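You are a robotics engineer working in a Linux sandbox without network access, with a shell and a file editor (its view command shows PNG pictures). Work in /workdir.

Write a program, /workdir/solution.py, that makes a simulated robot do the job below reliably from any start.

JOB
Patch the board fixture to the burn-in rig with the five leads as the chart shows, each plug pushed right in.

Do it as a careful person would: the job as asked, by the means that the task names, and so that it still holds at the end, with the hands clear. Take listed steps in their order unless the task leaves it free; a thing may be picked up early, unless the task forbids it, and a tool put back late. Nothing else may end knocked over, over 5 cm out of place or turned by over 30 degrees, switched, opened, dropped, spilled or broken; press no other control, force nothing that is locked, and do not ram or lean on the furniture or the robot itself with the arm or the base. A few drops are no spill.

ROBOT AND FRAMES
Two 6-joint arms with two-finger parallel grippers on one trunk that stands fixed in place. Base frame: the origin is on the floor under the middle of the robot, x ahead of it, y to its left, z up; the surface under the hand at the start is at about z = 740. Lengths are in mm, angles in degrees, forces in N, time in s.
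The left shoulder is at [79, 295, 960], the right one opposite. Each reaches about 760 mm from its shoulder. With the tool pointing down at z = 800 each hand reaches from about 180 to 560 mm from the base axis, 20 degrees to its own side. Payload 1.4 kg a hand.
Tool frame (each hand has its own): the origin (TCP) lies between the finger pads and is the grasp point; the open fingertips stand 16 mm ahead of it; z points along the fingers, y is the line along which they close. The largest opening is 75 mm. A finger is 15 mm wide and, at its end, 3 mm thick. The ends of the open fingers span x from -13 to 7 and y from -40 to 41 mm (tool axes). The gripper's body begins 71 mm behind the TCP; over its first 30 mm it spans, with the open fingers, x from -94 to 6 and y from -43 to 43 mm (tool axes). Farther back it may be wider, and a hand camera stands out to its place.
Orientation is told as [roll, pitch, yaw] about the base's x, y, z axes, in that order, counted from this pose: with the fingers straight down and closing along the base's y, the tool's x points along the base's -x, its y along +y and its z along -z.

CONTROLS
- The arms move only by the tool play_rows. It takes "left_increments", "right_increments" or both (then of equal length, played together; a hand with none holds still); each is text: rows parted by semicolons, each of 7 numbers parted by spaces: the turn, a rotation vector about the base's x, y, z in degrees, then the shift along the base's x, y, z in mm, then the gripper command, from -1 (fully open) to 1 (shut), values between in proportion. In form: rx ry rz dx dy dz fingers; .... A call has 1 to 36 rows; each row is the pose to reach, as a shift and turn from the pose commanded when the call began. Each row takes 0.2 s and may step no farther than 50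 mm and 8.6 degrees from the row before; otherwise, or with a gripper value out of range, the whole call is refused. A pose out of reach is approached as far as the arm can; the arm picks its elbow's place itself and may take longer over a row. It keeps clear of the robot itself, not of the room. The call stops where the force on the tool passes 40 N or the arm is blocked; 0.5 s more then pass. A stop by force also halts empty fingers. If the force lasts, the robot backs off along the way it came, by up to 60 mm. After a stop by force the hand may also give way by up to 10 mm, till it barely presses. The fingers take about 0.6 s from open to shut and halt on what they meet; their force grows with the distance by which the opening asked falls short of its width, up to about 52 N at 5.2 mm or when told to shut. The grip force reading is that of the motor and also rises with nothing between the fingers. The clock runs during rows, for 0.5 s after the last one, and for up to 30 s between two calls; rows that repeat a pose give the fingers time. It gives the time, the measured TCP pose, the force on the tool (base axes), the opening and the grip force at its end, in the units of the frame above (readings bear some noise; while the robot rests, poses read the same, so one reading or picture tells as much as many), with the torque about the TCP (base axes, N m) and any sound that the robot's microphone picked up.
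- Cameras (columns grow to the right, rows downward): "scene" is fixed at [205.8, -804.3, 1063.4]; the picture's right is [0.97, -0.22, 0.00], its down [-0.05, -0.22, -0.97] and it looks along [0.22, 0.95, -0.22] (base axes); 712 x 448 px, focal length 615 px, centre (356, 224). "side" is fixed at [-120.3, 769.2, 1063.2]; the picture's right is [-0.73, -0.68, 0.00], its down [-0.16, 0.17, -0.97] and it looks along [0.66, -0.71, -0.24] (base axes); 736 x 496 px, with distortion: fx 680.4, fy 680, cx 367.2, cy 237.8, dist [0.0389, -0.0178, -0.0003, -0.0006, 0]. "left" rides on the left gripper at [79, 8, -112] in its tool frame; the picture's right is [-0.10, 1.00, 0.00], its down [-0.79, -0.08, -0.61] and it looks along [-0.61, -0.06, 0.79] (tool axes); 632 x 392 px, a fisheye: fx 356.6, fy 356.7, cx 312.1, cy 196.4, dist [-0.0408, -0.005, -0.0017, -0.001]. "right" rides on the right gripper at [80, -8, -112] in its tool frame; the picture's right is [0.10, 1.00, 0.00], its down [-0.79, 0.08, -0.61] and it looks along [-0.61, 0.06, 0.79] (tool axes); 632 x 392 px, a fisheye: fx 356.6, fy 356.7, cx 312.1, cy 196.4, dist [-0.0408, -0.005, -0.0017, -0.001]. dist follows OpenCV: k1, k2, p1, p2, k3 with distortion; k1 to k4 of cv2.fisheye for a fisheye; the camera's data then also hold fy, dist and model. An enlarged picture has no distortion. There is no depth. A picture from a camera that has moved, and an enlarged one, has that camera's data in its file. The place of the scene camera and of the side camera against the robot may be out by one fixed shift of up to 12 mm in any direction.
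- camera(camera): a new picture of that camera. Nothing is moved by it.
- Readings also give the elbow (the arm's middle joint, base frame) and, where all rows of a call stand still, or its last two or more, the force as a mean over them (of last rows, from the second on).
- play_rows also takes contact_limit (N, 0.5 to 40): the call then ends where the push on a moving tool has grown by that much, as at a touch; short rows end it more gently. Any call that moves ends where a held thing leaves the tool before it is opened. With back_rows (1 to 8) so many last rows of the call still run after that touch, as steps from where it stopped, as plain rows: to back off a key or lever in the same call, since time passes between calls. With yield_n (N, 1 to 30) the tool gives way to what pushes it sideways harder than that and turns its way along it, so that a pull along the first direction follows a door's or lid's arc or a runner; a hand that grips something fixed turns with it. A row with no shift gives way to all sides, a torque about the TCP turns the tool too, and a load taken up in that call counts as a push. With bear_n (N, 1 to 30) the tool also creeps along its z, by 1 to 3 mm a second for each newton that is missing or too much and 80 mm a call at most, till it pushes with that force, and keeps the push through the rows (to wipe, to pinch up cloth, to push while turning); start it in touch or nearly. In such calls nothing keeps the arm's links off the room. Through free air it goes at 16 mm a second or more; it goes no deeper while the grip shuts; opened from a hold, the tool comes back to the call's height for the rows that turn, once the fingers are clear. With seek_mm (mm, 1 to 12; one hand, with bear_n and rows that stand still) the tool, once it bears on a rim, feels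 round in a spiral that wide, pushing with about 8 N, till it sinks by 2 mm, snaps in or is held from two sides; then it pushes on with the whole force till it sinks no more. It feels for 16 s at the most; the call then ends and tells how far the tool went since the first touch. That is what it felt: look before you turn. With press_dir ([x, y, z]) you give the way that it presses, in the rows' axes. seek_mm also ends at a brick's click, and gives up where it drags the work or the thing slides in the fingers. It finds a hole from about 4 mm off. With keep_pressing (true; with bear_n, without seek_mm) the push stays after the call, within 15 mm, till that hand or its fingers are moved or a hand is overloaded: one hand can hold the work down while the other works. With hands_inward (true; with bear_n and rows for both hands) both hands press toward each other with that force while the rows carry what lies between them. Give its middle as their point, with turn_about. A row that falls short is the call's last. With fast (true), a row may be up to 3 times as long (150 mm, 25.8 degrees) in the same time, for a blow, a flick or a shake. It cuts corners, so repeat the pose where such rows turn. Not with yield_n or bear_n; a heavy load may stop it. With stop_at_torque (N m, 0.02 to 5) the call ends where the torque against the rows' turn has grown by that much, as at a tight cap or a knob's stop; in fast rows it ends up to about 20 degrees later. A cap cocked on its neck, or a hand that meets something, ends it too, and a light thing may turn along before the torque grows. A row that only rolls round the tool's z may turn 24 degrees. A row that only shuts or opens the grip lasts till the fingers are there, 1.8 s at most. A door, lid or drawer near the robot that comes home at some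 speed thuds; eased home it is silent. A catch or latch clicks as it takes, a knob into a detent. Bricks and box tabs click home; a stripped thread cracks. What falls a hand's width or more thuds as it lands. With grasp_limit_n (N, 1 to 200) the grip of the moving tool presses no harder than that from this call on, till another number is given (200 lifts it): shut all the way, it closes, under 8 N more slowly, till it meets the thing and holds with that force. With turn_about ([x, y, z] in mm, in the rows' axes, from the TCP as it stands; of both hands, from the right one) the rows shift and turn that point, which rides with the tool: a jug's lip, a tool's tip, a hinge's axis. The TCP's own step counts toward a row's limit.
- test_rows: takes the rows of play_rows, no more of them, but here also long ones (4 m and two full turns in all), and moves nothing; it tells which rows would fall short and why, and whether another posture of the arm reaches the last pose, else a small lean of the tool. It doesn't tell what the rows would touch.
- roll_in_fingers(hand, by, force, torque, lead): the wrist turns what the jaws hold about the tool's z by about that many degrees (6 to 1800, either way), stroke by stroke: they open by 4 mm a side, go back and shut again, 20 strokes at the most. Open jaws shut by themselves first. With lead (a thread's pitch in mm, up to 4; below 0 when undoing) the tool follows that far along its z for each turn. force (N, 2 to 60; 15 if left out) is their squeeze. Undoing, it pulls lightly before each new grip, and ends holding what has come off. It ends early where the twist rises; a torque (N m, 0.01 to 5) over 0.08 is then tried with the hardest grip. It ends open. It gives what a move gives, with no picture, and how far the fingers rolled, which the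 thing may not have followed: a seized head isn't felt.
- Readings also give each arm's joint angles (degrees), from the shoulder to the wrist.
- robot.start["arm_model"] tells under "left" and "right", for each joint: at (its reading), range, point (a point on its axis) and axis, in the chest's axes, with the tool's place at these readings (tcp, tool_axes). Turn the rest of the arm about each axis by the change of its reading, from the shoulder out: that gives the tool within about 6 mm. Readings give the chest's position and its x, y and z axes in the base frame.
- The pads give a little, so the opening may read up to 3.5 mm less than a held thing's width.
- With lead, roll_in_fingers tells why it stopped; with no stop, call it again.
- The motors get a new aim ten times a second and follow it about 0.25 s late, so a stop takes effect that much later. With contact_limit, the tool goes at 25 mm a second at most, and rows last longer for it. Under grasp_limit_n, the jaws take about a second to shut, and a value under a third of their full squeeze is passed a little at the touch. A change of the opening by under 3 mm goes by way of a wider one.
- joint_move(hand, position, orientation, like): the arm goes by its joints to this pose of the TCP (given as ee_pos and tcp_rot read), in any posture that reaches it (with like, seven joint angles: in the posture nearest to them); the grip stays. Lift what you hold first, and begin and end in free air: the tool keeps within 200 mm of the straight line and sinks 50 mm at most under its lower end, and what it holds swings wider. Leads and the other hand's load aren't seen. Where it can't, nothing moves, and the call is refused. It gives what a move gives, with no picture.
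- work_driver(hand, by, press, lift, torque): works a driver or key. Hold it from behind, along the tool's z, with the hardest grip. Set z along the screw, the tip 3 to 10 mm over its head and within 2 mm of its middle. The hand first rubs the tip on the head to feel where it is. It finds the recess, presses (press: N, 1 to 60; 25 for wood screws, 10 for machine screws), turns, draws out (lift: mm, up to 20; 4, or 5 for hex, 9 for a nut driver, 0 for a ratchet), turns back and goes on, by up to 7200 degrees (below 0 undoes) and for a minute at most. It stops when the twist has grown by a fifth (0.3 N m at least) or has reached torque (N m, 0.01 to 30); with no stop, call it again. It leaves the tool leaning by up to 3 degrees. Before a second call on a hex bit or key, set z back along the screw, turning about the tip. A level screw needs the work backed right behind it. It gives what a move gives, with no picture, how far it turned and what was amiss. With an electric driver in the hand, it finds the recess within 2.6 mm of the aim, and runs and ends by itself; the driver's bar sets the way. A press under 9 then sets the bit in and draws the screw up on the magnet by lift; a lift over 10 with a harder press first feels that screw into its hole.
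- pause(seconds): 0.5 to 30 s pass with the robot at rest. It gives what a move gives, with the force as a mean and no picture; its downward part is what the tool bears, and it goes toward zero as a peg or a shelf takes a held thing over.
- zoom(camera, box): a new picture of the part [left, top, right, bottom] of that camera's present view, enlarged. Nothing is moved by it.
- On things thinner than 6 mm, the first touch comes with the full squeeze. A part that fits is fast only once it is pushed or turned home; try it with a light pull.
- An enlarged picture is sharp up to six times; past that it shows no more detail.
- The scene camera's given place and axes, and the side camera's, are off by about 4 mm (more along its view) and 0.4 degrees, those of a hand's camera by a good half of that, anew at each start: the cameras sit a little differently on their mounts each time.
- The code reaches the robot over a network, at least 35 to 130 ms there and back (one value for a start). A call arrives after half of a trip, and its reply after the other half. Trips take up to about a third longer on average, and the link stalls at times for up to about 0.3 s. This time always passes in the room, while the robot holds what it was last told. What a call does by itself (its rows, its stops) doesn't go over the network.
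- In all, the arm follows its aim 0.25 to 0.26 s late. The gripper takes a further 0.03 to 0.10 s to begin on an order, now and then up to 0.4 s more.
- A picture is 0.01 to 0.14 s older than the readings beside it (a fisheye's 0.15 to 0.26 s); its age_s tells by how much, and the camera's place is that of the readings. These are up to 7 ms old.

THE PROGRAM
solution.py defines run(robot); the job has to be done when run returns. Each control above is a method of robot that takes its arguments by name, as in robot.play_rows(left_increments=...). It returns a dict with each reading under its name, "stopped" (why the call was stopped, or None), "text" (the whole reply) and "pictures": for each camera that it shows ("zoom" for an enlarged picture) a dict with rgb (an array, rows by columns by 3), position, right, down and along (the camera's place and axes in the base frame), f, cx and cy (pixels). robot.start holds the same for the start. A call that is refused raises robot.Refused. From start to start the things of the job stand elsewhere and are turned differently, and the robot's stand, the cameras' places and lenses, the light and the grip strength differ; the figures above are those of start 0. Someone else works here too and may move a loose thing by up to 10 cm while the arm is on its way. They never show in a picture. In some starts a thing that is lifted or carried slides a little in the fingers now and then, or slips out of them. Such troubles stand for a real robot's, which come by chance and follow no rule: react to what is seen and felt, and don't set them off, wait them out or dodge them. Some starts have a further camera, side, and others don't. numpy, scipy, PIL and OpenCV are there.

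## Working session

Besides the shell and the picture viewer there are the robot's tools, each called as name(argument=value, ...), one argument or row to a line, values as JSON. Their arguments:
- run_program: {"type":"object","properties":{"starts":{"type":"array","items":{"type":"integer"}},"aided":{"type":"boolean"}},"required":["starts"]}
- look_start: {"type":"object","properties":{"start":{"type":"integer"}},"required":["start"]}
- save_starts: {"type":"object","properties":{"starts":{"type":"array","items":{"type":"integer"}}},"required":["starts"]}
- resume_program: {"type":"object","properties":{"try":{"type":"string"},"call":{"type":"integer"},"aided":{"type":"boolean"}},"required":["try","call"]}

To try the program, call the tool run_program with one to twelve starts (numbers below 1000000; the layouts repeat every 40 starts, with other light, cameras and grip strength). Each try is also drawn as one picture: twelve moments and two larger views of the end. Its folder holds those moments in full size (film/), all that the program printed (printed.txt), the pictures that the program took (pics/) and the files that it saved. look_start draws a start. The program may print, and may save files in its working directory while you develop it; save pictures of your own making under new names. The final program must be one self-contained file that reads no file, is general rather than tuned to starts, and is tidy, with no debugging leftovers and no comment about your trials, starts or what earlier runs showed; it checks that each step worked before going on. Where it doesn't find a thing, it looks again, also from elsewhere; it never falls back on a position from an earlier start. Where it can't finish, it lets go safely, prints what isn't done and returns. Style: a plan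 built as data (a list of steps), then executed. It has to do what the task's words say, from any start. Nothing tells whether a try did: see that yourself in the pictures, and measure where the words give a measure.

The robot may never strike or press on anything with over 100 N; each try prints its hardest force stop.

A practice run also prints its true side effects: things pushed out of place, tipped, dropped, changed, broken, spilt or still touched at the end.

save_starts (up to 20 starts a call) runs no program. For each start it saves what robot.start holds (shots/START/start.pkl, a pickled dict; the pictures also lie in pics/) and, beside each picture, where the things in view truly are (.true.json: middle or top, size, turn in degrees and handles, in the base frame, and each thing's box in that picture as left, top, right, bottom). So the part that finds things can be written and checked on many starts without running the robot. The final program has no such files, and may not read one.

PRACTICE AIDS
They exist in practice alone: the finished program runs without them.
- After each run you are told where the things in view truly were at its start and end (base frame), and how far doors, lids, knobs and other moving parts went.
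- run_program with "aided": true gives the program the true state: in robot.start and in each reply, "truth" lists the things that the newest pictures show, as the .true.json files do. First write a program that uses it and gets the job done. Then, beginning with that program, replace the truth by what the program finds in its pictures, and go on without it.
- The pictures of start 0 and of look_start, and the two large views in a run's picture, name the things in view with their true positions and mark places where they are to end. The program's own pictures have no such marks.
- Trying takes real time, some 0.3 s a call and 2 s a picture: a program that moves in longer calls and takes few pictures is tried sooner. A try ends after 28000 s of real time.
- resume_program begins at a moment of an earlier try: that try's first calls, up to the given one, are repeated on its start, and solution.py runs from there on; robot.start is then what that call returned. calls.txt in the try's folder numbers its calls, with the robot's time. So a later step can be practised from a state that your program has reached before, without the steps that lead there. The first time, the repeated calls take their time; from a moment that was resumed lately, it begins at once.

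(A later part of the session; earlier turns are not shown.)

```bash
cd /workdir; cat src/e_*.py src/f_*.py src/g_*.py src/h_*.py
```

```text
# ---------------------------------------------------------------- plugs

class Plug:
    """The outline of a plug; origin in its middle, z toward the tip, x and y across its flats."""

    TIP, FRONT, REAR, END = 26.0, 12.0, -16.0, -26.0
    HALF, ROUND, PIN, POINT, COLLAR, TAIL = 6.0, 2.0, 1.72, 1.05, 4.22, 2.76
    # The part that each point of the outline belongs to.
    PARTS = np.array(["pin"] * 20 + ["relief"] * 16 + (["fore"] * 4 + ["aft"] * 8) * 2 + ["front"] * 8
                     + ["rear"] * 4 + ["tip"] * 5 + ["end"] * 2)
    # What the fingers leave in sight of their own camera and of the other hand's, and what a socket does.
    ENDS, FORE = ["pin", "relief", "front", "rear", "tip", "end"], ["pin", "tip", "front", "fore"]
    ABOVE_PANEL = ["relief", "fore", "aft", "front", "rear", "end"]

    @classmethod
    def outline(cls, view, pose):
        """Pixels and outward normals of the silhouette, with the plug at pose in the camera."""
        eye, inner = pose.into(np.zeros(3)), cls.HALF - cls.ROUND
        toward = unit(eye * [1, 1, 0])
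        aside = np.cross(UP, toward)
        points, normals = [], []
        for heights, radii in ((np.linspace(cls.FRONT + 2, cls.TIP - 2.5, 10), np.full(10, cls.PIN)),
                               (np.linspace(cls.REAR - 1, cls.END + 1, 8),
                                np.linspace(cls.COLLAR, cls.TAIL, 10)[1:-1])):
            for side in (aside, -aside):
                points.append(np.outer(heights, UP) + np.outer(radii, side))
                normals.append(np.tile(side, (len(heights), 1)))
        for side in (aside, -aside):
            corner = inner * np.tanh(40 * side) + cls.ROUND * side
            points.append(np.outer(np.linspace(cls.FRONT - 2.2, cls.REAR + 2.2, 12), UP) + corner)
            normals.append(np.tile(side, (12, 1)))
        rims = ((cls.FRONT, 1, [-4, -3.4, -2.8, -2.2, 2.2, 2.8, 3.4, 4], inner, cls.ROUND),
                (cls.REAR, -1, [-4.2, -3.8, 3.8, 4.2], inner, cls.ROUND),
                (cls.TIP, 1, [-0.6, -0.3, 0, 0.3, 0.6], cls.POINT, 0), (cls.END, -1, [-2.2, 2.2], 1.5, 0))
        for height, sign, across, half, radius in rims:
            normal = sign * unit(np.cross(eye - height * UP, aside))
            way, offsets = np.sign(normal @ toward) * toward, np.outer(across, aside)
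            depth = np.full(len(across), half)
            if radius:
                depth = np.clip(((half + 0.3 - offsets * np.sign(way)) / (np.abs(way) + 1e-6)).min(1), 0, 9) - 0.3
            points.append((height - sign * radius) * UP + radius * normal + offsets + np.outer(depth, way))
            normals.append(np.tile(normal, (len(across), 1)))
        points, normals = np.vstack(points), np.vstack(normals)
        pixels = view.pixels(pose.out(points))
        return pixels, unit(view.pixels(pose.out(points + 0.1 * normals)) - pixels)


def plug_axes(pin, across):
    """Axes of a plug with this direction of its pin and a flat facing about across."""
    pin = unit(pin)
    across = unit(across - (across @ pin) * pin)
    return np.c_[np.cross(across, pin), across, pin]


def seen_axis(rough, sights):
    """A plug's rough direction, corrected by sights (its pose, the camera's place), which tell it across the view."""
    normals = unit([np.cross(pose.p - eye, pose.R[:, 2]) for pose, eye in sights])
    return unit(np.linalg.solve(np.eye(3) + 100 * normals.T @ normals, rough))


def seen_middle(sights):
    """The point where the lines of sight to a plug meet."""
    weights = [np.eye(3) - 0.97 * np.outer(*[unit(pose.p - eye)] * 2) for pose, eye in sights]
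    return np.linalg.solve(sum(weights), sum(weight @ pose.p for weight, (pose, _) in zip(weights, sights)))


def agree(*sights):
    """Whether two sights of a plug show the same thing."""
    middle = seen_middle(sights)
    return all(norm(np.cross(middle - eye, unit(pose.p - eye))) < 6 and norm(middle - pose.p) < 35
               for pose, eye in sights)


def fit_plug(view, pose, spread, parts=None):
    """Fits a plug's pose in the camera to the picture; spread is in mm and degrees in its own axes.

    Gives the pose and the share of the outline that was found.
    """
    usable = np.isin(Plug.PARTS, parts) if parts else np.ones(len(Plug.PARTS), bool)
    per_mm = view.focal[0] / pose.p[2]

    def outline(x):
        return Plug.outline(view, pose @ Pose(x[:3], rot(x[3:])))

    x, _, found = fit_outline(view, outline, np.zeros(len(usable)), np.zeros(6), spread,
                              np.maximum(np.array([1.5, 1.0, 0.7, 0.5, 0.3]) * per_mm, 1.5), usable=usable)
    return pose @ Pose(x[:3], rot(x[3:])), found[usable].mean()


def match_plug(view, poses, reach, parts=None, keep=3):
    """Slides plugs at these poses in the camera over the picture, by up to reach mm.

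    Gives the best matches as (score, pose); the score tells how well the edges' directions agree.
    """
    usable = np.isin(Plug.PARTS, parts) if parts else np.ones(len(Plug.PARTS), bool)
    scale = min(1.0, 2.5 * np.mean([pose.p[2] for pose in poses]) / view.focal[0])
    small = cv2.resize(view.smooth(0.6 / scale), None, fx=scale, fy=scale, interpolation=cv2.INTER_AREA)
    down, right = np.gradient(np.log(small + 20), axis=(0, 1))
    field = ((right + 1j * down) ** 2).mean(-1)
    span = int(reach * scale * view.focal[0] / poses[0].p[2]) + 1
    field, matches = np.pad(field / (np.abs(field) + 0.008 ** 2), 2 * span), []
    agreement = [np.float32((field * np.exp(-2j * np.pi * k / 24)).real) for k in range(24)]
    for pose in poses:
        pixels, normals = (part[usable] for part in Plug.outline(view, pose))
        corners = np.floor(pixels * scale).astype(int) + span
        score = np.zeros((2 * span + 1, 2 * span + 1), np.float32)
        for (column, row), k in zip(corners, np.round(np.angle(normals @ [1, 1j]) * 24 / np.pi).astype(int) % 24):
            patch = agreement[k][max(row, 0):, max(column, 0):][:len(score), :len(score)]
            if min(row, column) >= 0 and patch.shape == score.shape:
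                score += patch
        score = cv2.GaussianBlur(score, (0, 0), 0.8) / usable.sum()
        shift = (np.array(np.unravel_index(score.argmax(), score.shape))[::-1] - span) / scale
        ray, before = view.rays(view.pixels(pose.p) + shift), unit(pose.p)
        matches.append((score.max(), Pose(ray * norm(pose.p), rot(np.degrees(np.cross(before, ray))) @ pose.R)))
    return sorted(matches, key=lambda match: -match[0])[:keep]


def best_fit(view, poses, reach, spread, parts=None):
    """The best of the matches after fitting: its pose in the camera, the share found and its score."""
    return max(((*fit_plug(view, pose, spread, parts), score) for score, pose in match_plug(view, poses, reach, parts)),
               key=lambda fit: fit[1] + fit[2])


# ---------------------------------------------------------------- the chart

HUES = {"red": 0.0, "yellow": 50.0, "blue": 218.0}


def colour_name(rgb, ground):
    """The colour of a lead or of its picture, beside a ground of this brightness."""
    hue, saturation, value = cv2.cvtColor(np.float32([[rgb]]), cv2.COLOR_RGB2HSV)[0, 0]
    if saturation > 0.4 and value > 0.45 * ground:
        return min(HUES, key=lambda name: abs(wrap(hue - HUES[name])))
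    return "white" if value > 0.8 * ground else "black"


def chart_map(view, fixture):
    """The leaning chart seen from in front, a pixel to a millimetre; the map's points and the chart's axes."""
    maps = []
    for yaw in range(-21, 22, 3):
        foot = fixture @ Pose([CHART_FOOT, 0, TABLE - FIXTURE_TOP], rot([0, 0, yaw]))
        board = foot @ Pose(R=rot([0, CHART_LEAN - 90, 0]) @ rot([0, 0, 180]))
        image, visible, points = view.flattened(board, np.arange(-300, 40), np.arange(-380, 380))
        image[~visible] = np.median(image[visible], axis=0) if visible.any() else 0
        grey = cv2.GaussianBlur(np.log(image.mean(-1) + 20), (0, 0), 1.5)
        edges = np.diff(grey, axis=0) * ndimage.minimum_filter(visible, 9)[1:]
        maps.append(((ndimage.uniform_filter1d(edges, 200, axis=1) ** 4).sum(), image, points, foot))
    return max(maps, key=lambda entry: entry[0])[1:]


def word_scores(grey, word):
    """How well a word matches with its middle at each pixel, and its width there."""
    best, widths = np.zeros(grey.shape, np.float32), np.zeros(grey.shape)
    for width, stretch in itertools.product(np.geomspace(60, 120, 18), (0.88, 1.0, 1.14)):
        size = int(width), int(width * stretch * word.shape[0] / word.shape[1])
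        score = cv2.matchTemplate(grey, cv2.resize(word, size, interpolation=cv2.INTER_AREA), cv2.TM_CCOEFF_NORMED)
        place = np.s_[size[1] // 2:size[1] // 2 + score.shape[0], size[0] // 2:size[0] // 2 + score.shape[1]]
        widths[place] = np.where(score > best[place], width, widths[place])
        best[place] = np.maximum(score, best[place])
    return best, widths


def read_chart(view, fixture, rig):
    """The chart's lines as (colour, rig socket, fixture socket), and the middle of its foot.

    The words are found by the pictures of the sockets' labels. Gives None if the reading is unsure.
    """
    image, points, foot = chart_map(view, fixture.pose)
    grey = cv2.GaussianBlur(image.mean(-1), (0, 0), 0.8)
    rig_scores, rig_widths = (np.array(part) for part in zip(*(word_scores(grey, word) for word in rig.words)))
    lines, middles, sureness = [], [], []
    for socket, word in enumerate(fixture.words):
        scores, widths = word_scores(grey, word)
        row, column = np.unravel_index(scores.argmax(), scores.shape)
        top, left = max(row - 16, 0), max(column - 380, 0)
        band = rig_scores[:, top:row + 17, left:max(column - 200, left + 1)]
        partner, there, start = np.unravel_index(band.argmax(), band.shape) + np.array([0, top, left])
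        ends = np.array([[start + rig_widths[partner, there, start] / 2, there], [column - widths[row, column] / 2, row]])
        between = ends[0] + np.linspace(0.2, 0.8, 30)[:, None] * (ends[1] - ends[0])
        strip = np.median(sample(image, between + np.arange(-4, 16)[:, None, None] * [0, 1]), axis=1)
        ground = np.median(strip.max(1)[[0, 1, -2, -1]])
        lines.append((colour_name(strip[strip.min(1).argmin()], ground), int(partner), socket))
        middles.append(points[row, int(ends[:, 0].mean())])
        sureness += [scores.max(), band.max()]
    apart = np.diff(np.sort(np.array(middles)[:, 2])).min() > 20
    if apart and min(sureness) > 0.72 and all(len(set(part)) == len(lines) for part in zip(*lines)):
        return lines, foot @ Pose([0, foot.into(middles)[:, 1].mean(), 0])
    return None


# ---------------------------------------------------------------- finding plugs that lie about

# How each colour stands out, as weights of the logarithms of red, green and blue.
TINTS = {"red": (1, -1, 0), "yellow": (0.5, 0.3, -0.8), "blue": (-0.3, -0.9, 1.2),
         "white": (0.5, 0.2, 0.3), "black": (-0.2, -0.5, -0.3)}


def lying(point, yaw):
    return Pose(point, plug_axes(level(yaw), UP))


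def plug_colour(view, pose):
    """The colour of a lying plug at this pose in the camera."""
    image, ring = view.smooth(0.6), circle(24)[:, [0, 2, 1]] * [22, 0, 36]
    body, ground = (sample(image, view.pixels(pose.out(p))) for p in (np.outer(np.linspace(-12, 8, 9), UP), ring))
    return colour_name(np.median(body, axis=0), np.median(ground.max(1)))


def plug_blobs(view, colour, bench, near, count=12):
    """Spots of a plug's size and colour as (pixel, yaw)."""
    step = 2.0
    image, visible, points = view.flattened(Pose((TABLE + 10) * UP), np.arange(150, 820, step),
                                            np.arange(-540, 540, step))
    centre, radius = (view.pose.p, 620) if near is None else (near, 150)
    visible &= np.linalg.norm(points - centre, axis=-1) < radius
    for share in (0, 0.15, 0.3):
        visible &= ~bench.in_chart(points + share * (view.pose.p - points))
    tint, scores = np.log(image + 15) @ np.float32(TINTS[colour]), []
    grid = np.stack(np.mgrid[-14:15, -14:15], -1) * step
    for yaw in range(0, 180, 15):
        along, across = grid @ level(yaw)[:2], grid @ level(yaw + 90)[:2]

        def mean(u, v, length, width):
            patch = np.float32((np.abs(along - u) < length / 2) & (np.abs(across - v) < width / 2))
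            return cv2.filter2D(tint, -1, patch / patch.sum())

        body = np.min([mean(u, v, 12, 5) for u in (-6, 6) for v in (-2.5, 2.5)], axis=0)
        flanks = [mean(0, v, 26, 4) for v in (-11, 11)] + [mean(u, 0, 6, 16) for u in (-22, 22)]
        scores.append(body - np.sort(flanks, axis=0)[2:].mean(0))
    score = np.max(scores, axis=0) * ndimage.minimum_filter(visible, 7)
    peaks = np.argwhere((score == ndimage.maximum_filter(score, 11)) & (score > 0.05))
    peaks = sorted(map(tuple, peaks), key=lambda peak: -score[peak])[:count]
    return [(view.project(points[peak]), 15 * np.argmax([s[peak] for s in scores])) for peak in peaks]


def plug_guesses(view, colour, bench, near=None):
    """Likely poses of lying plugs of a colour, the likeliest first."""
    guesses = []
    for pixel, yaw in plug_blobs(view, colour, bench, near):
        point = view.on_height(pixel, bench.height(view.on_height(pixel, FIXTURE_TOP + Plug.HALF)) + Plug.HALF)
        poses = [view.pose.inverse() @ lying(point, yaw + end + turn) for end in (0, 180) for turn in (-10, -5, 0, 5, 10)]
        score, pose = match_plug(view, poses, 6)[0]
        if score > 0.36 and plug_colour(view, pose) == colour:
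            guesses.append((score, view.pose @ pose))
    return [pose for _, pose in sorted(guesses, key=lambda guess: -guess[0])]


# ---------------------------------------------------------------- holding and plugging in

SLANT = 55.0    # between the fingers and a plug that is held for plugging in


def held_pose(angle):
    """The place in the tool for a plug whose pin makes this angle with the fingers."""
    return Pose([-0.5, 0, 10 + 0.13 * abs(90 - abs(angle))], rot([0, angle, 0]))


def held_angle(arm):
    return float(np.degrees(np.arctan2(arm.plug.R[0, 2], arm.plug.R[2, 2])))


def holds_well(arm):
    """Whether the hand holds a plug so that it can push it right in."""
    if not arm.plug or arm.misses > 1:
        return False
    corner = arm.plug.into([6, 0, 16])
    return -15 < held_angle(arm) - SLANT < 9 and -6 < corner[2] < Plug.FRONT - 1 and abs(corner[0]) < 14


def grasp(plug, across, angle=SLANT):
    """The tool's pose for taking a plug with the fingers closing along across."""
    return Pose(plug.p, plug_axes(plug.R[:, 2], across)) @ held_pose(angle).inverse()


def upright(plug, tip, yaw):
    """The tool's pose at which a plug held thus points straight down with its tip here."""
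    axes = slanted(yaw, SLANT)
    axes = rot(np.degrees(np.cross(axes @ plug.R[:, 2], -UP))) @ axes
    return Pose(tip - axes @ plug.out(Plug.TIP * UP), axes)


def find_in_hand(arm, view, guess, reach):
    """The pose in the tool of the plug between the fingers, the share of it that was found and its score."""
    middle, axes = guess.p * [1, 0, 1], plug_axes(guess.R[:, 2] * [1, 0, 1], np.array([0, 1.0, 0]))
    twist = max(0.0, np.degrees(np.arcsin(min(1, (arm.width + 1.05) / 16.97))) - 45)
    poses = [arm.mount.inverse() @ Pose(middle + depth * unit(middle - arm.mount.p), axes @ rot(roll * UP))
             for depth in (-4, 0, 4) for roll in (twist, -twist)]
    pose, share, score = best_fit(view, poses, reach, (3, 3, 3, 2, 0.7, 2), Plug.ENDS)
    return arm.mount @ pose, share, score


class Insertion:
    """Guides a held plug into a socket by the hand's camera.

    The camera tells the tip's distance only roughly, so the tip is set down short of the hole
    and drawn lightly along the line of sight till it drops in.
    """

    STEPS, IN_HOLE, HOME = 17, -2.1, -13.0
    # Where each sweep ends, ahead of the socket and beside it, and the force on the tip.
    SWEEPS = ((8, 0, 1), (-5, 0, 1.3), (10, 0.9, 1), (-7, -0.9, 1.3), (12, 0, 1.6), (-9, 1.7, 1.3),
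              (12, -1.7, 1.3), (-11, 0, 1.6), (14, 0, 2))

    def __init__(self, body, arm, panel, index, yaw):
        self.body, self.arm, self.panel, self.socket = body, arm, panel, panel.socket(index)
        self.axes, self.slack = rot([0, 0, yaw]), None
        self.goal = upright(arm.plug, self.socket, yaw)

    def follow_plug(self, view, parts):
        """Keeps up with the plug's place in the fingers."""
        arm = self.arm
        pose, share = fit_plug(view, arm.mount.inverse() @ arm.plug, (1, 1, 1, 1, 0.3, 2), parts)
        arm.plug = arm.mount @ pose
        if share < 0.6 and parts == Plug.ENDS:
            other, better, _ = find_in_hand(arm, view, arm.plug, 12)
            if better > max(share + 0.1, 0.5):
                arm.plug = other
                if not holds_well(arm):
                    raise Trouble("the plug has slid in the fingers")

    def measure(self, parts=Plug.ENDS):
        """Where the tip is from the socket's mouth: ahead, beside and above. Renews the goal."""
        arm, beside = self.arm, 45 * self.axes[:, 1]
        view = self.body.look(arm, [(arm.pose @ arm.plug).out(-36 * UP), self.socket - 8 * UP,
                                    self.socket + beside, self.socket - beside])
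        told = view.pose
        for reach in (3, 10):
            view.pose = told @ (self.slack or Pose())
            if track(view, [self.panel], reach, (4, 4, 4, 0.5, 0.5, 0.5))[0] > 0.5:
                self.slack = told.inverse() @ view.pose
                break
        if not self.slack:
            raise Trouble("the socket is not in sight")
        self.follow_plug(view, parts)
        plug = told @ self.slack @ arm.mount.inverse() @ arm.plug
        miss = plug.out(Plug.TIP * UP) - self.socket
        self.goal = swung(arm.pose, np.r_[-miss, np.degrees(np.cross(plug.R[:, 2], -UP))],
                          (arm.pose @ arm.plug).out(Plug.TIP * UP))
        return miss @ self.axes

    def stroke(self, start, end, forces):
        """Takes the tip from one place to another while it presses down with these forces."""
        arm, path = self.arm, []
        for place, force in zip(np.linspace(start, end, len(forces)), forces):
            joints = arm.reach(self.goal.moved(self.axes @ place), arm.aim)
            path.append(arm.pushing(joints, arm.plug.out(Plug.TIP * UP), -force * UP))
        self.body.play({arm: self.body.shaken(path, 0.9) + path[-1:] * 2}, pressing=True)

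    def push_home(self, tip):
        """Pushes ever harder till the plug has snapped in and is seen to be down; false if it isn't in the hole."""
        self.body.heard = ""
        for force in (6, 8, 11, 14, 18, 22):
            home = [*tip[:2], -16]
            self.stroke(tip, home, [force] * 10)
            snapped = "snap" in self.body.heard
            if snapped:
                self.stroke(home, home, [force + 3] * 4)
            tip = self.measure(["relief", "front", "rear", "end"])
            if snapped and tip[2] < self.HOME or tip[2] > 2 * self.IN_HOLE:
                break
        return snapped or tip[2] < self.HOME

    def run(self):
        self.body.move(self.arm, self.goal.moved(45 * UP), self.goal.moved(16 * UP), settle=True)
        self.measure()
        place = np.array([-1.0, 0, -2])
        self.stroke(place + 13 * UP, place, np.clip(np.linspace(-2, 1, self.STEPS), 0, 1))
        tip = self.measure()
        for ahead, beside, force in self.SWEEPS:
            if tip[2] < self.IN_HOLE:
                if self.push_home(tip):
                    return
                break
            start, place = place, np.array([ahead, np.clip(place[1] + 0.7 * (beside - tip[1]), -5, 5), -2])
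            self.stroke(start, place, [force + (tip[2] > 1)] * self.STEPS)
            tip = self.measure()
        self.stroke(tip * [1, 1, 0], tip * [1, 1, 0] + 16 * UP, [0] * 8)
        self.arm.misses += 1
        raise Trouble("the plug did not go in")
```

```bash
cd /workdir; sed -n 1,260p src/i_*.py
```

```text
# ---------------------------------------------------------------- the steps of the job

# Views, for the left hand: yaw, dip, distance, the target's pixels aside and above, and roll.
PANEL_VIEWS = ((0, 58, 390, 140, 55, -70), (10, 56, 310, -120, 45, 55), (30, 48, 400, 0, 100, 0),
               (0, 58, 310, 120, 45, -65), (5, 50, 330, 0, 95, 0), (-25, 50, 320, 0, 95, -20),
               (45, 48, 320, -110, 95, 0), (15, 38, 320, 110, 95, 0))
CHART_VIEWS = ((-15, 30, 500, 140, 75, -30), (-30, 20, 500, -170, 15, 30))
# Places of the left hand from which it searches the table: x, y, z, yaw and slant.
SEARCH_PLACES = ((380, 150, 1000, 90, -20), (400, 250, 1000, 90, -20), (260, 200, 1000, 0, 0),
                 (380, 400, 1000, -90, -20), (400, 100, 990, -90, -10), (520, 400, 970, -90, -20))
# Ways to take a lying plug, with their costs: the pin's angle to the fingers and the hand's lean to the side.
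GRIPS = {(angle, lean): cost + (lean / 14) ** 2 for lean in range(-24, 25, 8)
         for angle, cost in ((SLANT, 0), (75, 2), (90, 2.2), (105, 2.6), (-90, 3), (-70, 3.4), (-110, 3.4))}
TAUT = 345.0    # from the bend of the cable at one plug to the middle of the other
HANGING_SEARCHES = ((range(-8, 9, 4), (0,)), (range(-52, 53, 4), (-54, -38, -20, 0, 20, 38, 54)))
# Points of the gripper's body, of the wrist and of the camera, in the tool.
HAND_POINTS = np.array([[x, y, -71] for x in (6, -44, -94) for y in (-43, 0, 43)]
                       + [[x, y, -190] for x in (0, -88) for y in (-40, 40)]
                       + [[x, y, z] for x in (65, 92) for y in (-20, 20) for z in (-100, -125)]
                       + [[x, y, -20] for x in (6, -32) for y in (-24, 24)])


class Lead:
    """A line of the chart and how far the work on it has got."""

    def __init__(self, colour, rig_socket, fixture_socket):
        self.colour, self.sockets = colour, {"rig": rig_socket, "fixture": fixture_socket}
        self.seated = set()

    def open_ends(self):
        return [end for end in self.sockets if end not in self.seated]


class Job:
    """The steps. Each one does what is still missing of it, so any can be repeated after a trouble."""

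    def __init__(self, robot):
        self.body = Body(robot)
        self.bench, self.arms = Bench(self.body), self.body.arms
        self.panels = {"rig": self.bench.rig, "fixture": self.bench.fixture}
        self.leads, self.hands = [], {}
        self.missed = []    # the tool's poses at the grasps that have failed since the last good one
        # For each hand, a lying plug and a grip that it is known to reach.
        self.places = {arm: (lying([400, arm.side * 320, TABLE + Plug.HALF], -90 * arm.side), (SLANT, 0))
                       for arm in self.arms}

    def holders(self):
        return [arm for arm in self.arms if arm.plug]

    @staticmethod
    def parked(*arms):
        return {arm: Pose([230, arm.side * 370, 1030], slanted(0, 30)) for arm in arms}

    def park(self, *arms):
        self.body.travel(self.parked(*arms))

    def visit(self, arm, pose):
        """Takes the hand to a pose for a look, if it is within reach."""
        within = arm.room(pose) > 3
        if within:
            self.body.travel({arm: pose})
        return within

    # ---- getting to know the bench

    def survey(self):
        """Find the sockets"""
        body, bench = self.body, self.bench
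        if self.hands:
            return
        for arm in self.arms:
            arm.opening = WIDE_OPEN
        self.park(*self.arms)
        for arm in self.arms:
            set_mount(arm, body.look(arm))
            arm.opening = 0
        for arm in self.arms * 2:
            if bench.count(arm) < 5:
                for yaw, *view in PANEL_VIEWS:
                    area = bench.corners(10 if bench.count(arm) > 1 else 30) if bench.fixture.pose else None
                    middle = np.array([490, 15, FIXTURE_TOP]) if area is None else area.mean(0)
                    if self.visit(arm, viewpoint(arm, middle, heading(middle - arm.points[0]) + arm.side * yaw, *view)):
                        bench.sight(arm, body.look(arm, area))
                self.park(arm)
        if min(map(bench.count, self.arms)) < 2:
            raise Trouble("the fixture and the rig were not found")
        self.hands = dict(zip(self.panels, sorted(self.arms, key=lambda a: -a.side * bench.fixture.pose.p[1])))

    def read(self):
        """Read the chart"""
        fixture = self.bench.fixture.pose
        if self.leads:
            return
        for shift, arm in itertools.product((0, 80, -80), self.arms):
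            middle = fixture.out([CHART_FOOT + 80, shift, 85])
            for yaw, *view in CHART_VIEWS:
                if self.visit(arm, viewpoint(arm, middle, heading(fixture.R[:, 0]) + arm.side * yaw, *view)):
                    reading = read_chart(self.body.look(arm), *self.bench.panels)
                    if reading:
                        lines, self.bench.chart = reading
                        # The hand at the rig works toward itself, so that no plug stands under it.
                        lines.sort(key=lambda line: self.hands["rig"].side * line[1])
                        self.leads = [Lead(*line) for line in lines]
                        return self.park(arm)
            self.park(arm)
        raise Trouble("the chart could not be read")

    # ---- picking a lead up

    def sight_lying(self, arm, plug, colour, reach, ends=(0,)):
        """A close look at a lying plug: its pose and how clear it is, or None if none of that colour is there."""
        view, fits = self.body.look(arm, plug.out(np.outer([-30 - reach, 30 + reach], UP))), []
        for dips, rolls in (((0,), (0,)), ((-26, -13, 0, 13, 26), (0, 30, 60))):
            poses = [view.pose.inverse() @ Pose(plug.p, rot((end + turn) * UP) @ plug.R @ rot([dip, 0, 0]) @ rot(roll * UP))
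                     for end, turn, dip, roll in itertools.product(ends, range(-9, 10, 3), dips, rolls)]
            poses = [Pose(pose.p + depth * unit(pose.p), pose.R) for pose in poses for depth in (0, -reach, reach)]
            pose, share, score = best_fit(view, poses, reach, (5, 5, 5, 1, 3, 1 + max(rolls) / 10))
            pin = view.pose.R @ pose.R[:, 2] * [1, 1, len(dips) > 1 or abs(plug.R[2, 2]) > 0.01]
            found = Pose(view.pose.out(pose.p), plug_axes(pin, UP))
            if share > 0.4 and share + score > 1 and plug_colour(view, view.pose.inverse() @ found) == colour:
                fits.append((found, share + score - 0.1 * (len(dips) > 1)))
                if share + score > 1.25:
                    break
        return max(fits, key=lambda fit: fit[1], default=None)

    def plugs_in_sight(self, arm, colour, near=None):
        guesses = plug_guesses(self.body.look(arm), colour, self.bench, near)[:5]
        plugs = (self.sight_lying(arm, lying(guess.p, heading(guess.R[:, 2])), colour, 14, (0, 180)) for guess in guesses)
        return list(itertools.islice(filter(None, plugs), 2))

    def search(self, colour):
        """Looks from one place after another till a plug of this colour is seen that can be taken."""
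        for (x, y, z, yaw, slant), arm in itertools.product(SEARCH_PLACES, self.arms):
            arm.opening = 0
            self.body.travel({arm: Pose([x, arm.side * y, z], slanted(arm.side * yaw, slant)),
                              **self.parked(self.body.other(arm))})
            choice = self.choose_grasp(self.plugs_in_sight(arm, colour), self.arms)
            if choice:
                if choice[0] is not arm:
                    self.park(arm)
                return choice
        raise Trouble(f"no {colour} plug was found within reach")

    def choose_grasp(self, plugs, arms):
        """The handiest way to take one of the plugs, as (arm, plug, grip); None if there is none."""
        options, bench = [], self.bench
        for arm, (plug, clearness), (grip, cost) in itertools.product(arms, plugs, GRIPS.items()):
            tool = self.over(plug, grip, 0)
            cost += 8 * max(1.3 - clearness, 0) + sum(1.5 * (norm(tool.p - miss.p) < 25) + (tool.distance(miss) < 60)
                                                      for miss in self.missed)
            points = tool.out(HAND_POINTS) + (max(bench.height(plug.p) + Plug.HALF, plug.p[2] - 6) - plug.p[2]) * UP
            if (points[:, 2] - bench.height(points, 12)).min() > 8 and not bench.in_chart(points, 24).any():
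                room = min(arm.room(tool), arm.room(self.over(plug, grip, 45)))
                if room > 6:
                    options.append((cost - min(room, 18) / 12 - arm.side * plug.p[1] / 2000, len(options), arm, plug, grip))
        return min(options)[2:] if options else None

    @staticmethod
    def over(plug, grip, height):
        """The tool's pose this high over the grasp of a lying plug, such that the fingers don't hide the plug."""
        (angle, lean), pin = grip, plug.R[:, 2]
        up = rot(lean * pin) @ UP
        back = min(0.9 * height, 55) if 0 < angle < 80 and height > 30 else 0
        return grasp(plug, np.sign(angle) * np.cross(pin, up), angle).moved(height * up - back * pin)

    def hover(self, arm, plug, grip):
        """Takes the hand high over a grasp, keeping the plug in view where the wrist cannot turn so far."""
        tool = self.over(plug, grip, 120)
        seen = tool.into(plug.p)
        for _ in range(4):
            axes = arm.true_tool(arm.roughly(tool) + arm.droop).R
            tool = Pose(plug.p - axes @ seen, axes)
        self.body.travel({arm: tool.moved(max(940 - tool.p[2], 0) * UP)}, {arm: tool})

    def pick(self, colour):
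        body, (arm, plug, grip) = self.body, self.search(colour)
        arm.opening = 0
        try:
            for _ in range(3):
                self.hover(arm, plug, grip)
                before = self.over(plug, grip, 0)
                choice = self.choose_grasp(self.plugs_in_sight(arm, colour, plug.p), [arm])
                if not choice:
                    raise Trouble(f"the {colour} plug is no longer there")
                _, plug, grip = choice
                if before.distance(self.over(plug, grip, 0)) < 100:
                    break
            arm.opening = 30
            body.travel({arm: self.over(plug, grip, 75)})
            plug = self.descend(arm, plug, grip, colour)
            body.creep(arm, self.over(plug, grip, 0))
            self.close_on(arm, arm.pose.inverse() @ plug)
        except Trouble:
            self.missed.append(self.over(plug, grip, 0))
            raise
        self.missed, self.places[arm] = [], (plug, grip)
        body.move(arm, self.over(plug, grip, 30), step=12)
        body.travel({arm: self.over(plug, grip, 30).moved(100 * UP)})

    def descend(self, arm, plug, grip, colour):
        """Brings the fingers just over a lying plug, following it if it is shifted meanwhile. Gives its pose."""
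        for _ in range(3):
            self.body.move(arm, self.over(plug, grip, 45), step=15, settle=True)
            sight = self.sight_lying(arm, plug, colour, 22)
            if not sight:
                raise Trouble(f"the {colour} plug is no longer there")
            plug = sight[0]
            self.body.move(arm, self.over(plug, grip, 20), step=8, settle=True)
            sight = self.sight_lying(arm, plug, colour, 7)
            if sight:
                return sight[0]
        return plug

    def close_on(self, arm, plug):
        """Grips the plug that lies at about this pose in the tool, and sees how it is held."""
        self.body.fingers(arm, 0)
        if not NARROWEST_HOLD < arm.width < 17:
            self.body.fingers(arm, 30)
            raise Trouble("the fingers missed the plug")
        view = self.body.look(arm, (arm.pose @ plug).out(np.outer([-38, 38], UP)))
        fits = (find_in_hand(arm, view, plug, reach) for reach in (6, 14))
        arm.plug = next((pose for pose, share, score in fits if share + score > 0.95), Pose(plug.p * [1, 0, 1], plug.R))

    def take_standing(self, arm, plug, looks, parts=None):
        """Closes in on a free plug from its x side, with a look before each move, and grips it."""
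        for back, above, reach in looks:
            self.body.move(arm, self.before(plug, back, above), step=15, settle=True)
            found, eye = self.sight_standing(arm, plug, reach, [((-4, 0, 4), (0,))], parts)
            plug = Pose(found.p, plug_axes(seen_axis(plug.R[:, 2], [(found, eye)]), plug.R[:, 1]))
        self.close_on(arm, arm.pose.inverse() @ plug)

    @staticmethod
    def before(plug, back, above):
        return plug @ Pose([back, 0, -above]) @ held_pose(SLANT).inverse()

    def sight_standing(self, arm, plug, reach, searches, parts=None):
        """A close look at a free plug: its pose, and the place of the camera.

        The searches, as turns in the picture and out of it, are tried till one gives a clear match.
        """
        view = self.body.look(arm, plug.out(np.outer([-32 - reach, 32 + reach], UP)))
        guess, fits = view.pose.inverse() @ plug, []
        ray, aside = unit(guess.p), unit(np.cross(guess.p, guess.R[:, 2]))
        for turns, dips in searches:
            poses = [Pose(guess.p + depth * min(0.7 * reach, 16) * ray,
                          rot(turn * ray) @ rot(dip * aside) @ guess.R @ rot([0, 0, roll]))
                     for turn, dip, depth, roll in itertools.product(turns, dips, (-1, 0, 1), (0, 30, 60))]
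            fits.append(best_fit(view, poses, reach, (5, 5, 5, 2, 2, 10), parts))
            pose, share, score = max(fits, key=lambda fit: fit[1] + fit[2])
            if share + score > 1.4:
                break
        if share + score < 0.95 + reach / 150:
            raise Trouble("the plug is not where it should be")
        return view.pose @ pose, view.pose.p

    def fetch(self, lead):
        """Pick up the {} lead"""
        if not lead.seated:
            if not self.holders():
                self.pick(lead.colour)
```

```bash
cd /workdir; sed -n 261,500p src/i_*.py; cat src/j_*.py; cat dev/dbg.py
```

```text
        elif not all(holds_well(self.hands[end]) for end in lead.open_ends()):
            self.unplug(lead, *lead.seated)

    def unplug(self, lead, end):
        """Draws the one seated plug out again, so that the other one can be taken anew."""
        for other in self.holders():
            self.body.move(other, self.waiting(lead, 60))
        arm = self.regrip(lead, end)
        joints = arm.reach(arm.pose.moved(8 * UP), arm.joints)
        self.body.play({arm: [arm.pushing(joints, arm.plug.p, force * UP) for force in range(16)]}, pressing=True)
        lead.seated.clear()
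        self.body.move(arm, arm.pose.moved(70 * UP), step=15)

    def regrip(self, lead, end):
        """Takes hold of a plug that stands in its socket."""
        arm, yaw = self.hands[end], self.approach_yaw(lead, end)
        plug = Pose(self.panels[end].socket(lead.sockets[end]) + Plug.FRONT * UP, plug_axes(-UP, level(yaw + 90)))
        arm.opening = 26
        self.body.travel({arm: grasp(plug, level(yaw + 90)).moved(150 * UP - 70 * level(yaw))})
        self.take_standing(arm, plug, ((50, 35, 10), (25, 12, 6), (0, 0, 4)), Plug.ABOVE_PANEL)
        return arm

    # ---- getting both plugs into the hands

    @staticmethod
    def hanging_pose(arm):
        """The tool's pose for letting the lead hang in front of the other hand."""
        axes = slanted(-115 * arm.side, -20)
        axes = rot(-65 * arm.side * axes @ held_pose(SLANT).R[:, 2]) @ axes
        bow = axes @ (held_pose(SLANT).R[:, 2] - arm.plug.R[:, 2]) * 55
        return Pose([350 - bow[0] / 2, arm.side * 110, 1200 - bow[2] / 2], axes)

    @staticmethod
    def hanging_end(tool, plug):
        """Where the free plug comes to hang."""
        return (tool @ plug).out(-60 * UP) + [15, 0, -317]

    def carrying(self, middle=0.0):
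        return {arm: upright(held_pose(SLANT), np.array([370, middle + arm.side * 85, 1000]), -30 * arm.side)
                for arm in self.arms}

    def share(self, lead):
        """Take the plugs of the {} lead in both hands"""
        for _ in range(4):
            if lead.seated or all(map(holds_well, self.arms)):
                return
            top = max(self.holders(), key=holds_well)
            self.hang(top)
            self.take_hanging(top)
        raise Trouble("the plugs could not be taken properly")

    @staticmethod
    def facing(point, yaw):
        """The tool's pose for a look at a hanging plug."""
        return Pose(point - 125 * level(yaw) + 60 * UP, slanted(yaw, SLANT))

    def stretching(self, top):
        """Poses at which the other hand holds its plug in line with the cable, slack and taut, and near plumb."""
        low, options = self.body.other(top), []
        angle, root = held_angle(low), (self.hanging_pose(top) @ top.plug).out(-35 * UP)
        for yaw, more in itertools.product(range(60, 111, 10), (5, 15, 25)):
            across = level(yaw * top.side + 90)
            axes = plug_axes(rot((max(abs(angle) - 60, 0) + more) * across) @ -UP, across)
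            poses = [grasp(Pose(root + length * axes[:, 2], axes), np.sign(angle) * across, angle)
                     for length in (TAUT - 55, TAUT)]
            options.append((min(20, *map(low.room, poses)) - more / 4 - yaw / 100, poses))
        return max(options, key=lambda option: option[0])[1]

    def hang(self, top):
        """Lets the lead hang from this hand alone. A bend stays in the cable, so it is drawn straight first."""
        body, low, hang = self.body, self.body.other(top), self.hanging_pose(top)
        ready = self.facing(self.hanging_end(hang, top.plug), 95 * top.side).moved([-30, -top.side * 70, 30])
        if low.plug:
            slack, taut = self.stretching(top)
            body.together(self.carrying())
            body.travel({top: hang, low: slack})
            body.move(low, taut, step=8)
            body.fingers(low, 50)
            body.travel({low: taut.moved(-70 * taut.R[:, 2])}, {low: ready.moved([0, -top.side * 60, 40])})
        else:
            # The free plug trails along in front of the fixture and comes down from above the seated leads.
            aside = np.clip(top.side * top.pose.p[1] - 60, 0, 150)
            if top.pose.p[2] < 1030:
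                body.travel({top: Pose([310 + aside / 2, top.side * (110 + 1.3 * aside), 1030], slanted(0, 10))})
            body.travel({top: hang.moved([aside / 5, top.side * max(aside, 100), 50]), low: ready})
            body.move(top, hang, step=15)

    def take_hanging(self, top):
        """Takes the free plug; if it hangs aslant toward the hand, the lead is turned first."""
        low, middle = self.body.other(top), self.hanging_end(top.pose, top.plug)
        for _ in range(3):
            middle, pin = self.find_hanging(low, middle)
            plug = self.choose_side(low, middle, pin)
            if plug:
                if norm(unrot(self.before(plug, 0, 0).R @ low.pose.R.T)) > 30:
                    self.body.travel({low: self.before(plug, 100, 50)})
                return self.take_standing(low, plug, ((55, 25, 16), (25, 8, 6), (0, 0, 4)))
            for turn in top.side * np.array([-30, 30, -45, 45, -60, 60]):
                turned = swung(top.aimed, np.r_[0, 0, 0, turn * UP], middle)
                if top.room(turned) > 8 and self.choose_side(low, middle, rot(0.8 * turn * UP) @ pin):
                    self.body.move(top, turned)
                    break
        raise Trouble("the plug hangs out of reach")

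    def find_hanging(self, arm, middle):
        """The middle and the pin's direction of a plug that hangs about here, from two looks that agree."""
        arm.opening, sights = 30, []
        for yaw in (95, 50, 72, 28, 105):
            self.body.travel({arm: self.facing(middle, -yaw * arm.side)})
            self.body.call("pause", seconds=1.5)
            with contextlib.suppress(Trouble):
                sights.append(self.sight_standing(arm, Pose(middle, plug_axes(-UP, level(0))), 40, HANGING_SEARCHES))
            for pair in itertools.combinations(sights, 2):
                if agree(*pair):
                    return seen_middle(pair), seen_axis(sum(plug.R[:, 2] for plug, _ in pair), pair)
        raise Trouble("the hanging plug was not found")

    def choose_side(self, arm, middle, pin):
        """The hanging plug's pose with x toward the handiest side that is clear of the cable, or None."""
        cable, usual = np.linspace(middle - 45 * pin, middle + 200 * UP - 15 * pin, 30), slanted(-55 * arm.side, SLANT)
        for roll in sorted(range(-120, 121, 8), key=abs):
            plug = Pose(middle, plug_axes(pin, usual[:, 1]) @ rot(roll * UP))
            tools = self.before(plug, 0, 0), self.before(plug, 55, 25)
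            in_the_way = (np.abs(tools[0].into(cable) - [0, 0, -150]) < [101, 52, 87]).all(1).any()
            if not in_the_way and tools[0].out(HAND_POINTS)[:, 2].min() > 815 and min(map(arm.room, tools)) > 10:
                return plug
        return None

    # ---- plugging in

    def approach_yaw(self, lead, end):
        """The heading of the hand at a socket: from its own side, as its reach allows."""
        arm, socket = self.hands[end], self.panels[end].socket(lead.sockets[end])
        yaws = [heading(self.bench.fixture.pose.R[:, 0]) - arm.side * turn
                for turn in ((45, 38, 30) if end == "rig" else (20, 28, 36, 45))]
        return max(yaws, key=lambda yaw: min(15, *(arm.room(upright(held_pose(SLANT), socket + z * UP, yaw))
                                                   for z in (-18, 60))))

    def waiting(self, lead, height):
        """Where the fixture's hand keeps its plug while the other hand is at the rig."""
        arm, fixture = self.hands["fixture"], self.bench.fixture.pose
        across = fixture.into(self.bench.rig.socket(lead.sockets["rig"]))[1] + arm.side * 60
        return upright(held_pose(SLANT), fixture.out([-45, across, height]), self.approach_yaw(lead, "fixture"))

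    def check_grip(self, arm):
        """Has the other hand look from the side how the plug leans in the fingers, which their own camera can't tell."""
        plug = arm.pose @ arm.plug
        with contextlib.suppress(Trouble):
            sight = self.sight_standing(self.body.other(arm), plug, 16, [(range(-20, 21, 4), (0,))], Plug.FORE)
            pin = arm.pose.R.T @ seen_axis(plug.R[:, 2], [sight])
            turn = heading(pin[::-2]) - held_angle(arm)
            if abs(turn) > 4:
                arm.plug = Pose(arm.plug.p, rot([0, turn, 0]) @ arm.plug.R)
        if not holds_well(arm):
            raise Trouble("the plug has turned in the fingers")

    def connect_rig(self, lead):
        """Plug the {} lead into the rig"""
        if "rig" not in lead.seated:
            arm, socket = self.hands["rig"], self.bench.rig.socket(lead.sockets["rig"])
            self.body.together(self.carrying((socket[1] + self.waiting(lead, 0).p[1]) / 6))
            for holder in self.arms:
                self.check_grip(holder)
            self.body.together(*({arm: upright(arm.plug, socket + height * UP, self.approach_yaw(lead, "rig")),
                                  self.hands["fixture"]: self.waiting(lead, height)} for height in (165, 48)))
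            self.seat(lead, "rig")

    def connect_fixture(self, lead):
        """Plug the {} lead into the fixture"""
        if "fixture" not in lead.seated:
            arm, panel = self.hands["fixture"], self.bench.fixture
            before = panel.socket(lead.sockets["fixture"]) + panel.pose.R @ [-45, 0, 50]
            self.body.move(arm, upright(arm.plug, before, self.approach_yaw(lead, "fixture")))
            self.seat(lead, "fixture")

    def seat(self, lead, end):
        arm = self.hands[end]
        Insertion(self.body, arm, self.panels[end], lead.sockets[end], self.approach_yaw(lead, end)).run()
        lead.seated.add(end)
        self.release(arm)

    # ---- letting go

    def release(self, arm):
        self.body.play({arm: [arm.reach(arm.pose, arm.joints)] * 3})
        self.body.fingers(arm, 26)
        self.withdraw(arm)

    def withdraw(self, arm):
        """Backs an empty hand out along its fingers, lifts it and parks it."""
        tool = arm.aimed
        if tool.p[2] < 915:
            self.body.move(arm, tool.moved(-45 * tool.R[:, 2]), step=12)
            self.body.travel({arm: tool.moved(-105 * tool.R[:, 2] + 60 * UP)})
        self.park(arm)

    def recover(self):
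        """Brings about a state from which the steps can go on."""
        for arm in self.arms:
            if not arm.plug:
                self.withdraw(arm)
            elif arm.pose.p[2] < 860:
                self.body.travel({arm: arm.aimed.moved(45 * UP)})
        self.body.find_aims()

    def put_down(self, lead):
        """Put down what is still held of the {} lead"""
        for arm in self.holders():
            if lead.seated:
                low = upright(held_pose(SLANT), self.bench.fixture.pose.out([-40, 0, 12]), -20 * arm.side)
                self.body.travel({arm: low.moved(80 * UP)}, {arm: low})
            elif len(self.holders()) == 2:
                self.body.together(self.carrying())
            else:
                plug, grip = self.places[arm]
                low, behind = self.over(plug, grip, 20), -level(heading(plug.R[:, 2]))
                stations = [low.moved(height * (UP + 0.4 * behind)) for height in (320, 200, 100, 40)]
                self.body.travel({arm: Pose([330, arm.side * 200, 1120], slanted(0, 30))},
                                 *({arm: pose} for pose in stations if arm.room(pose) > 0))
                self.body.move(arm, low, step=12)
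            self.release(arm)

    def let_go(self, lead):
        """Let go of the {} lead"""
        for arm in self.holders():
            self.release(arm)
# ---------------------------------------------------------------- the plan

def execute(job, plan):
    """Runs a plan: a list of (steps, their arguments, attempts). After a trouble the steps begin again."""
    for steps, arguments, attempts in plan:
        for _ in range(attempts):
            try:
                for step in steps:
                    step(*arguments)
                break
            except Trouble as trouble:
                print(step.__doc__.format(*(lead.colour for lead in arguments)) + ":", trouble)
                with contextlib.suppress(Trouble):
                    job.recover()


def run(robot):
    job = Job(robot)
    execute(job, [((job.survey, job.read), (), 3)])
    patch = (job.fetch, job.share, job.connect_rig, job.connect_fixture)
    stages = ((patch, 4), ((job.put_down,), 2), ((job.let_go,), 2))
    # A lead that resists is laid down and taken up afresh, and once more after all the others.
    plan = [(steps, (lead,), attempts) for rounds in (3, 2) for lead in job.leads for steps, attempts in rounds * stages]
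    execute(job, plan)
    missing = [f"the {lead.colour} lead's plug at the {end}" for lead in job.leads for end in lead.open_ends()]
    if missing or not job.leads:
        print("Not done:", ", ".join(missing) or "no lead is patched")
    else:
        print("All leads are patched as the chart shows.")
import pickle,functools,traceback
np.set_printoptions(precision=1,suppress=True,linewidth=200)
LOG=[]; DBG={'tag':None,'truth':None,'n':0}; TXT=[]
def note(*a): TXT.append('%4d '%DBG['n']+' '.join(str(x) for x in a))
_call,_pic=Body.call,Body.picture
def call(s,control,**kw):
    r=_call(s,control,**kw); DBG['n']+=1
    LOG.append(('move',{a.name:a.aim.copy() for a in s.arms},{k:v for k,v in r.items() if k not in('pictures','text')}))
    odd=[(k,r[k]) for k in r if 'reach' in k or 'short' in k or 'heard' in k]
    if r['stopped'] or odd: note('  STOP',r['stopped'],odd)
    return r
def picture(s,name,box=None):
    r=s.robot.camera(camera=name) if box is None else s.robot.zoom(camera=name,box=box)
    DBG['truth']=r.get('truth'); DBG['n']+=1
    LOG.append(('pic',DBG['n'],name,DBG['tag'],{a.name:dict(q=a.joints.copy(),tool=(a.pose.p,a.pose.R),cam=((a.pose@a.mount).p,(a.pose@a.mount).R),mount=(a.mount.p,a.mount.R),width=a.width,aim=a.aim.copy(),errors=a.errors.copy(),plug=a.plug and (a.plug.p,a.plug.R)) for a in s.arms},r.get('truth')))
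    return r['pictures'][name if box is None else 'zoom']
Body.call,Body.picture=call,picture
def desc(H): return H and '%s a%.0f s%.0f r%.0f'%(H.p,np.degrees(np.arctan2(H.R[0,2],H.R[2,2])),np.degrees(H.R[1,2]),(np.degrees(np.arctan2(H.R[1,0],H.R[1,1]))+45)%90-45)
def tnear(p):
    L=[t for t in DBG['truth'] or [] if 'plug' in t['name']]
    if not L: return ''
    t=min(L,key=lambda t:norm(t['centre']-p)); return 'T:%s %s t%s'%(t['name'][:3],np.array(t['centre'])-p,t['tilt'])
def hook(owner,name,after=None,before=None,tag=None):
    f=getattr(owner,name) if owner else globals()[name]
    @functools.wraps(f)
    def g(*a,**k):
        old=DBG['tag']
        if tag: DBG['tag']=tag
        if before: before(*a,**k)
        try: r=f(*a,**k)
        finally: DBG['tag']=old
        if after: after(r,*a,**k)
        return r
    setattr(owner,name,g) if owner else globals().update({name:g})
hook(None,'best_fit',lambda r,*a,**k:DBG.update(fit='sh%.2f sc%.2f'%r[1:]))
hook(None,'fit_plug',lambda r,*a,**k:DBG.update(ps=r[1]))
hook(None,'track',lambda r,*a,**k:DBG.update(tr=r[0]))
hook(Job,'survey',lambda r,j:note('fix',j.bench.fixture.pose.p,'%.1f'%heading(j.bench.fixture.pose.R[:,0]),[j.bench.count(a) for a in j.arms]),tag='survey')
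hook(Job,'read',lambda r,j:note('chart',[(l.colour,*l.sockets.values()) for l in j.leads],j.bench.chart.p,'%.0f'%heading(j.bench.chart.R[:,0])),tag='chart')
hook(Job,'plugs_in_sight',tag='search')
hook(Job,'sight_lying',lambda r,j,a,p,c,reach,*x:note(' lying',reach,r and r[0].p,r and '%.0f dip%.0f q%.2f'%(heading(r[0].R[:,2]),np.degrees(r[0].R[2,2]),r[1]),DBG['fit'],tnear((r[0] if r else p).p)),tag='lying')
hook(Job,'choose_grasp',lambda r,*a:r and note(' grasp',r[0].name,r[1].p,r[2]))
hook(Job,'sight_standing',lambda r,j,a,p,reach,*x:note(' standing',reach,r[0].p,r[0].p-p.p,'tilt',np.degrees(np.arcsin(r[0].R[:2,2])),DBG['fit'],tnear(r[0].p)),tag='standing')
hook(Job,'take_standing',before=lambda j,a,p,*l:note(' take yaw %.0f'%heading(-p.R[:,0]),'tilt %.0f az %.0f'%(np.degrees(np.arccos(-p.R[2,2])),heading(p.R[:,2]))))
hook(Job,'close_on',lambda r,j,a,p:note(' held',a.name,a.width,desc(a.plug),'from',desc(p),DBG['fit']),tag='held')
hook(Insertion,'measure',lambda r,s,*a:note('  tip',r,'tr%.2f ps%.2f'%(DBG['tr'],DBG['ps']),desc(s.arm.plug),'F',s.arm.force@s.axes,tnear(s.socket+12*UP)),tag='insert')
def ckpt(name):
    def before(j,*a):
        if a and len(getattr(a[0],'seated',()))==2: return
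        note(name.upper(),*[l.colour for l in a if hasattr(l,'colour')])
        rb,j.body.robot=j.body.robot,None; CK[DBG['n']]=pickle.dumps(j); j.body.robot=rb; DBG['job']=j
    return before
CK={}
import sys,types
_m=sys.modules['ckmod']=types.ModuleType('ckmod')
for _c in (Job,Lead,Body,Arm,Bench,Panel,Pose,View): _c.__module__='ckmod'; setattr(_m,_c.__name__,_c)
for n in ('survey','fetch','share','connect_rig','connect_fixture','recover','unplug','hang'): hook(Job,n,before=ckpt(n))
_print=print
def print(*a): note('##',*a); _print('[%d]'%DBG['n'],' '.join(map(str,a))[:130])
_run=run
RESUME=None
class Halt(BaseException): pass
def verdict(robot,j):
    T={}
    for c in ('scene','left','right'):
        for t in robot.camera(camera=c).get('truth') or []:
            if 'plug' in t['name']: T[t['name'],tuple(t['centre'])]=t
    if not T: return
    S=[(e,i,p.socket(i)) for e,p in j.panels.items() for i in range(p.count)]
    C=np.array([k[1] for k in T]); near=lambda c:min(S,key=lambda s:norm((s[2]-c)[:2]))
    off=np.median([near(c)[2]-c for c in C],axis=0); out=[]
    want={'red':(6,4),'black':(4,2),'yellow':(2,3),'blue':(3,0),'white':(0,1)}
    for (n,c),t in sorted(T.items()):
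        e,i,p=near(c+off); ok=want[n[:-5]][e=='fixture']==i and norm((p-c-off)[:2])<8 and c[2]<(809.5 if e=='rig' else 784.5) and c[2]>780 and t['tilt']<6
        if not ok: out.append('%s %s%d %s t%d'%(n[:3],e[0],i,np.array(c),t['tilt']))
    print('VERDICT',len(T),'seen;',out or 'OK')
def run(robot):
    global Job
    if RESUME:
        j=pickle.loads(RESUME[1]); j.body.robot=robot; DBG['n']=RESUME[0]; DBG['job']=j; J=Job; Job=lambda r:j
        for a in j.arms: a.read(robot.start)
        if not hasattr(j,'missed'): j.missed=[]; j.places={arm: (lying([400, arm.side * 320, 746], -90 * arm.side), (SLANT, 0)) for arm in j.arms}
    try: _run(robot); verdict(robot,DBG['job'])
    except Halt: pass
    except Exception: note(traceback.format_exc()); _print(traceback.format_exc()[-600:])
    finally:
        j=DBG['job']; open('notes.txt','w').write('\n'.join(TXT)+'\n'); pickle.dump(CK,open('ck.pkl','wb'))
        pickle.dump(({**robot.start,'extra':[p.pose and (p.pose.p,p.pose.R) for p in j.bench.panels]},LOG),open('log.pkl','wb'))
_cg=Job.check_grip
def _cg2(j,a):
    old=DBG['tag']; DBG['tag']='side'; before=desc(a.plug); _sa=seen_axis; got=[]
    def sa(*x): r=_sa(*x); got.append(heading((a.pose.R.T@r)[::-2])); return r
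    globals()['seen_axis']=sa
    try: _cg(j,a)
    finally: globals()['seen_axis']=_sa; DBG['tag']=old; note(' side',a.name,before,'seen',np.array(got),DBG['fit'],'pin',np.degrees((a.pose@a.plug).R[:2,2]),tnear((a.pose@a.plug).p))
Job.check_grip=_cg2
```

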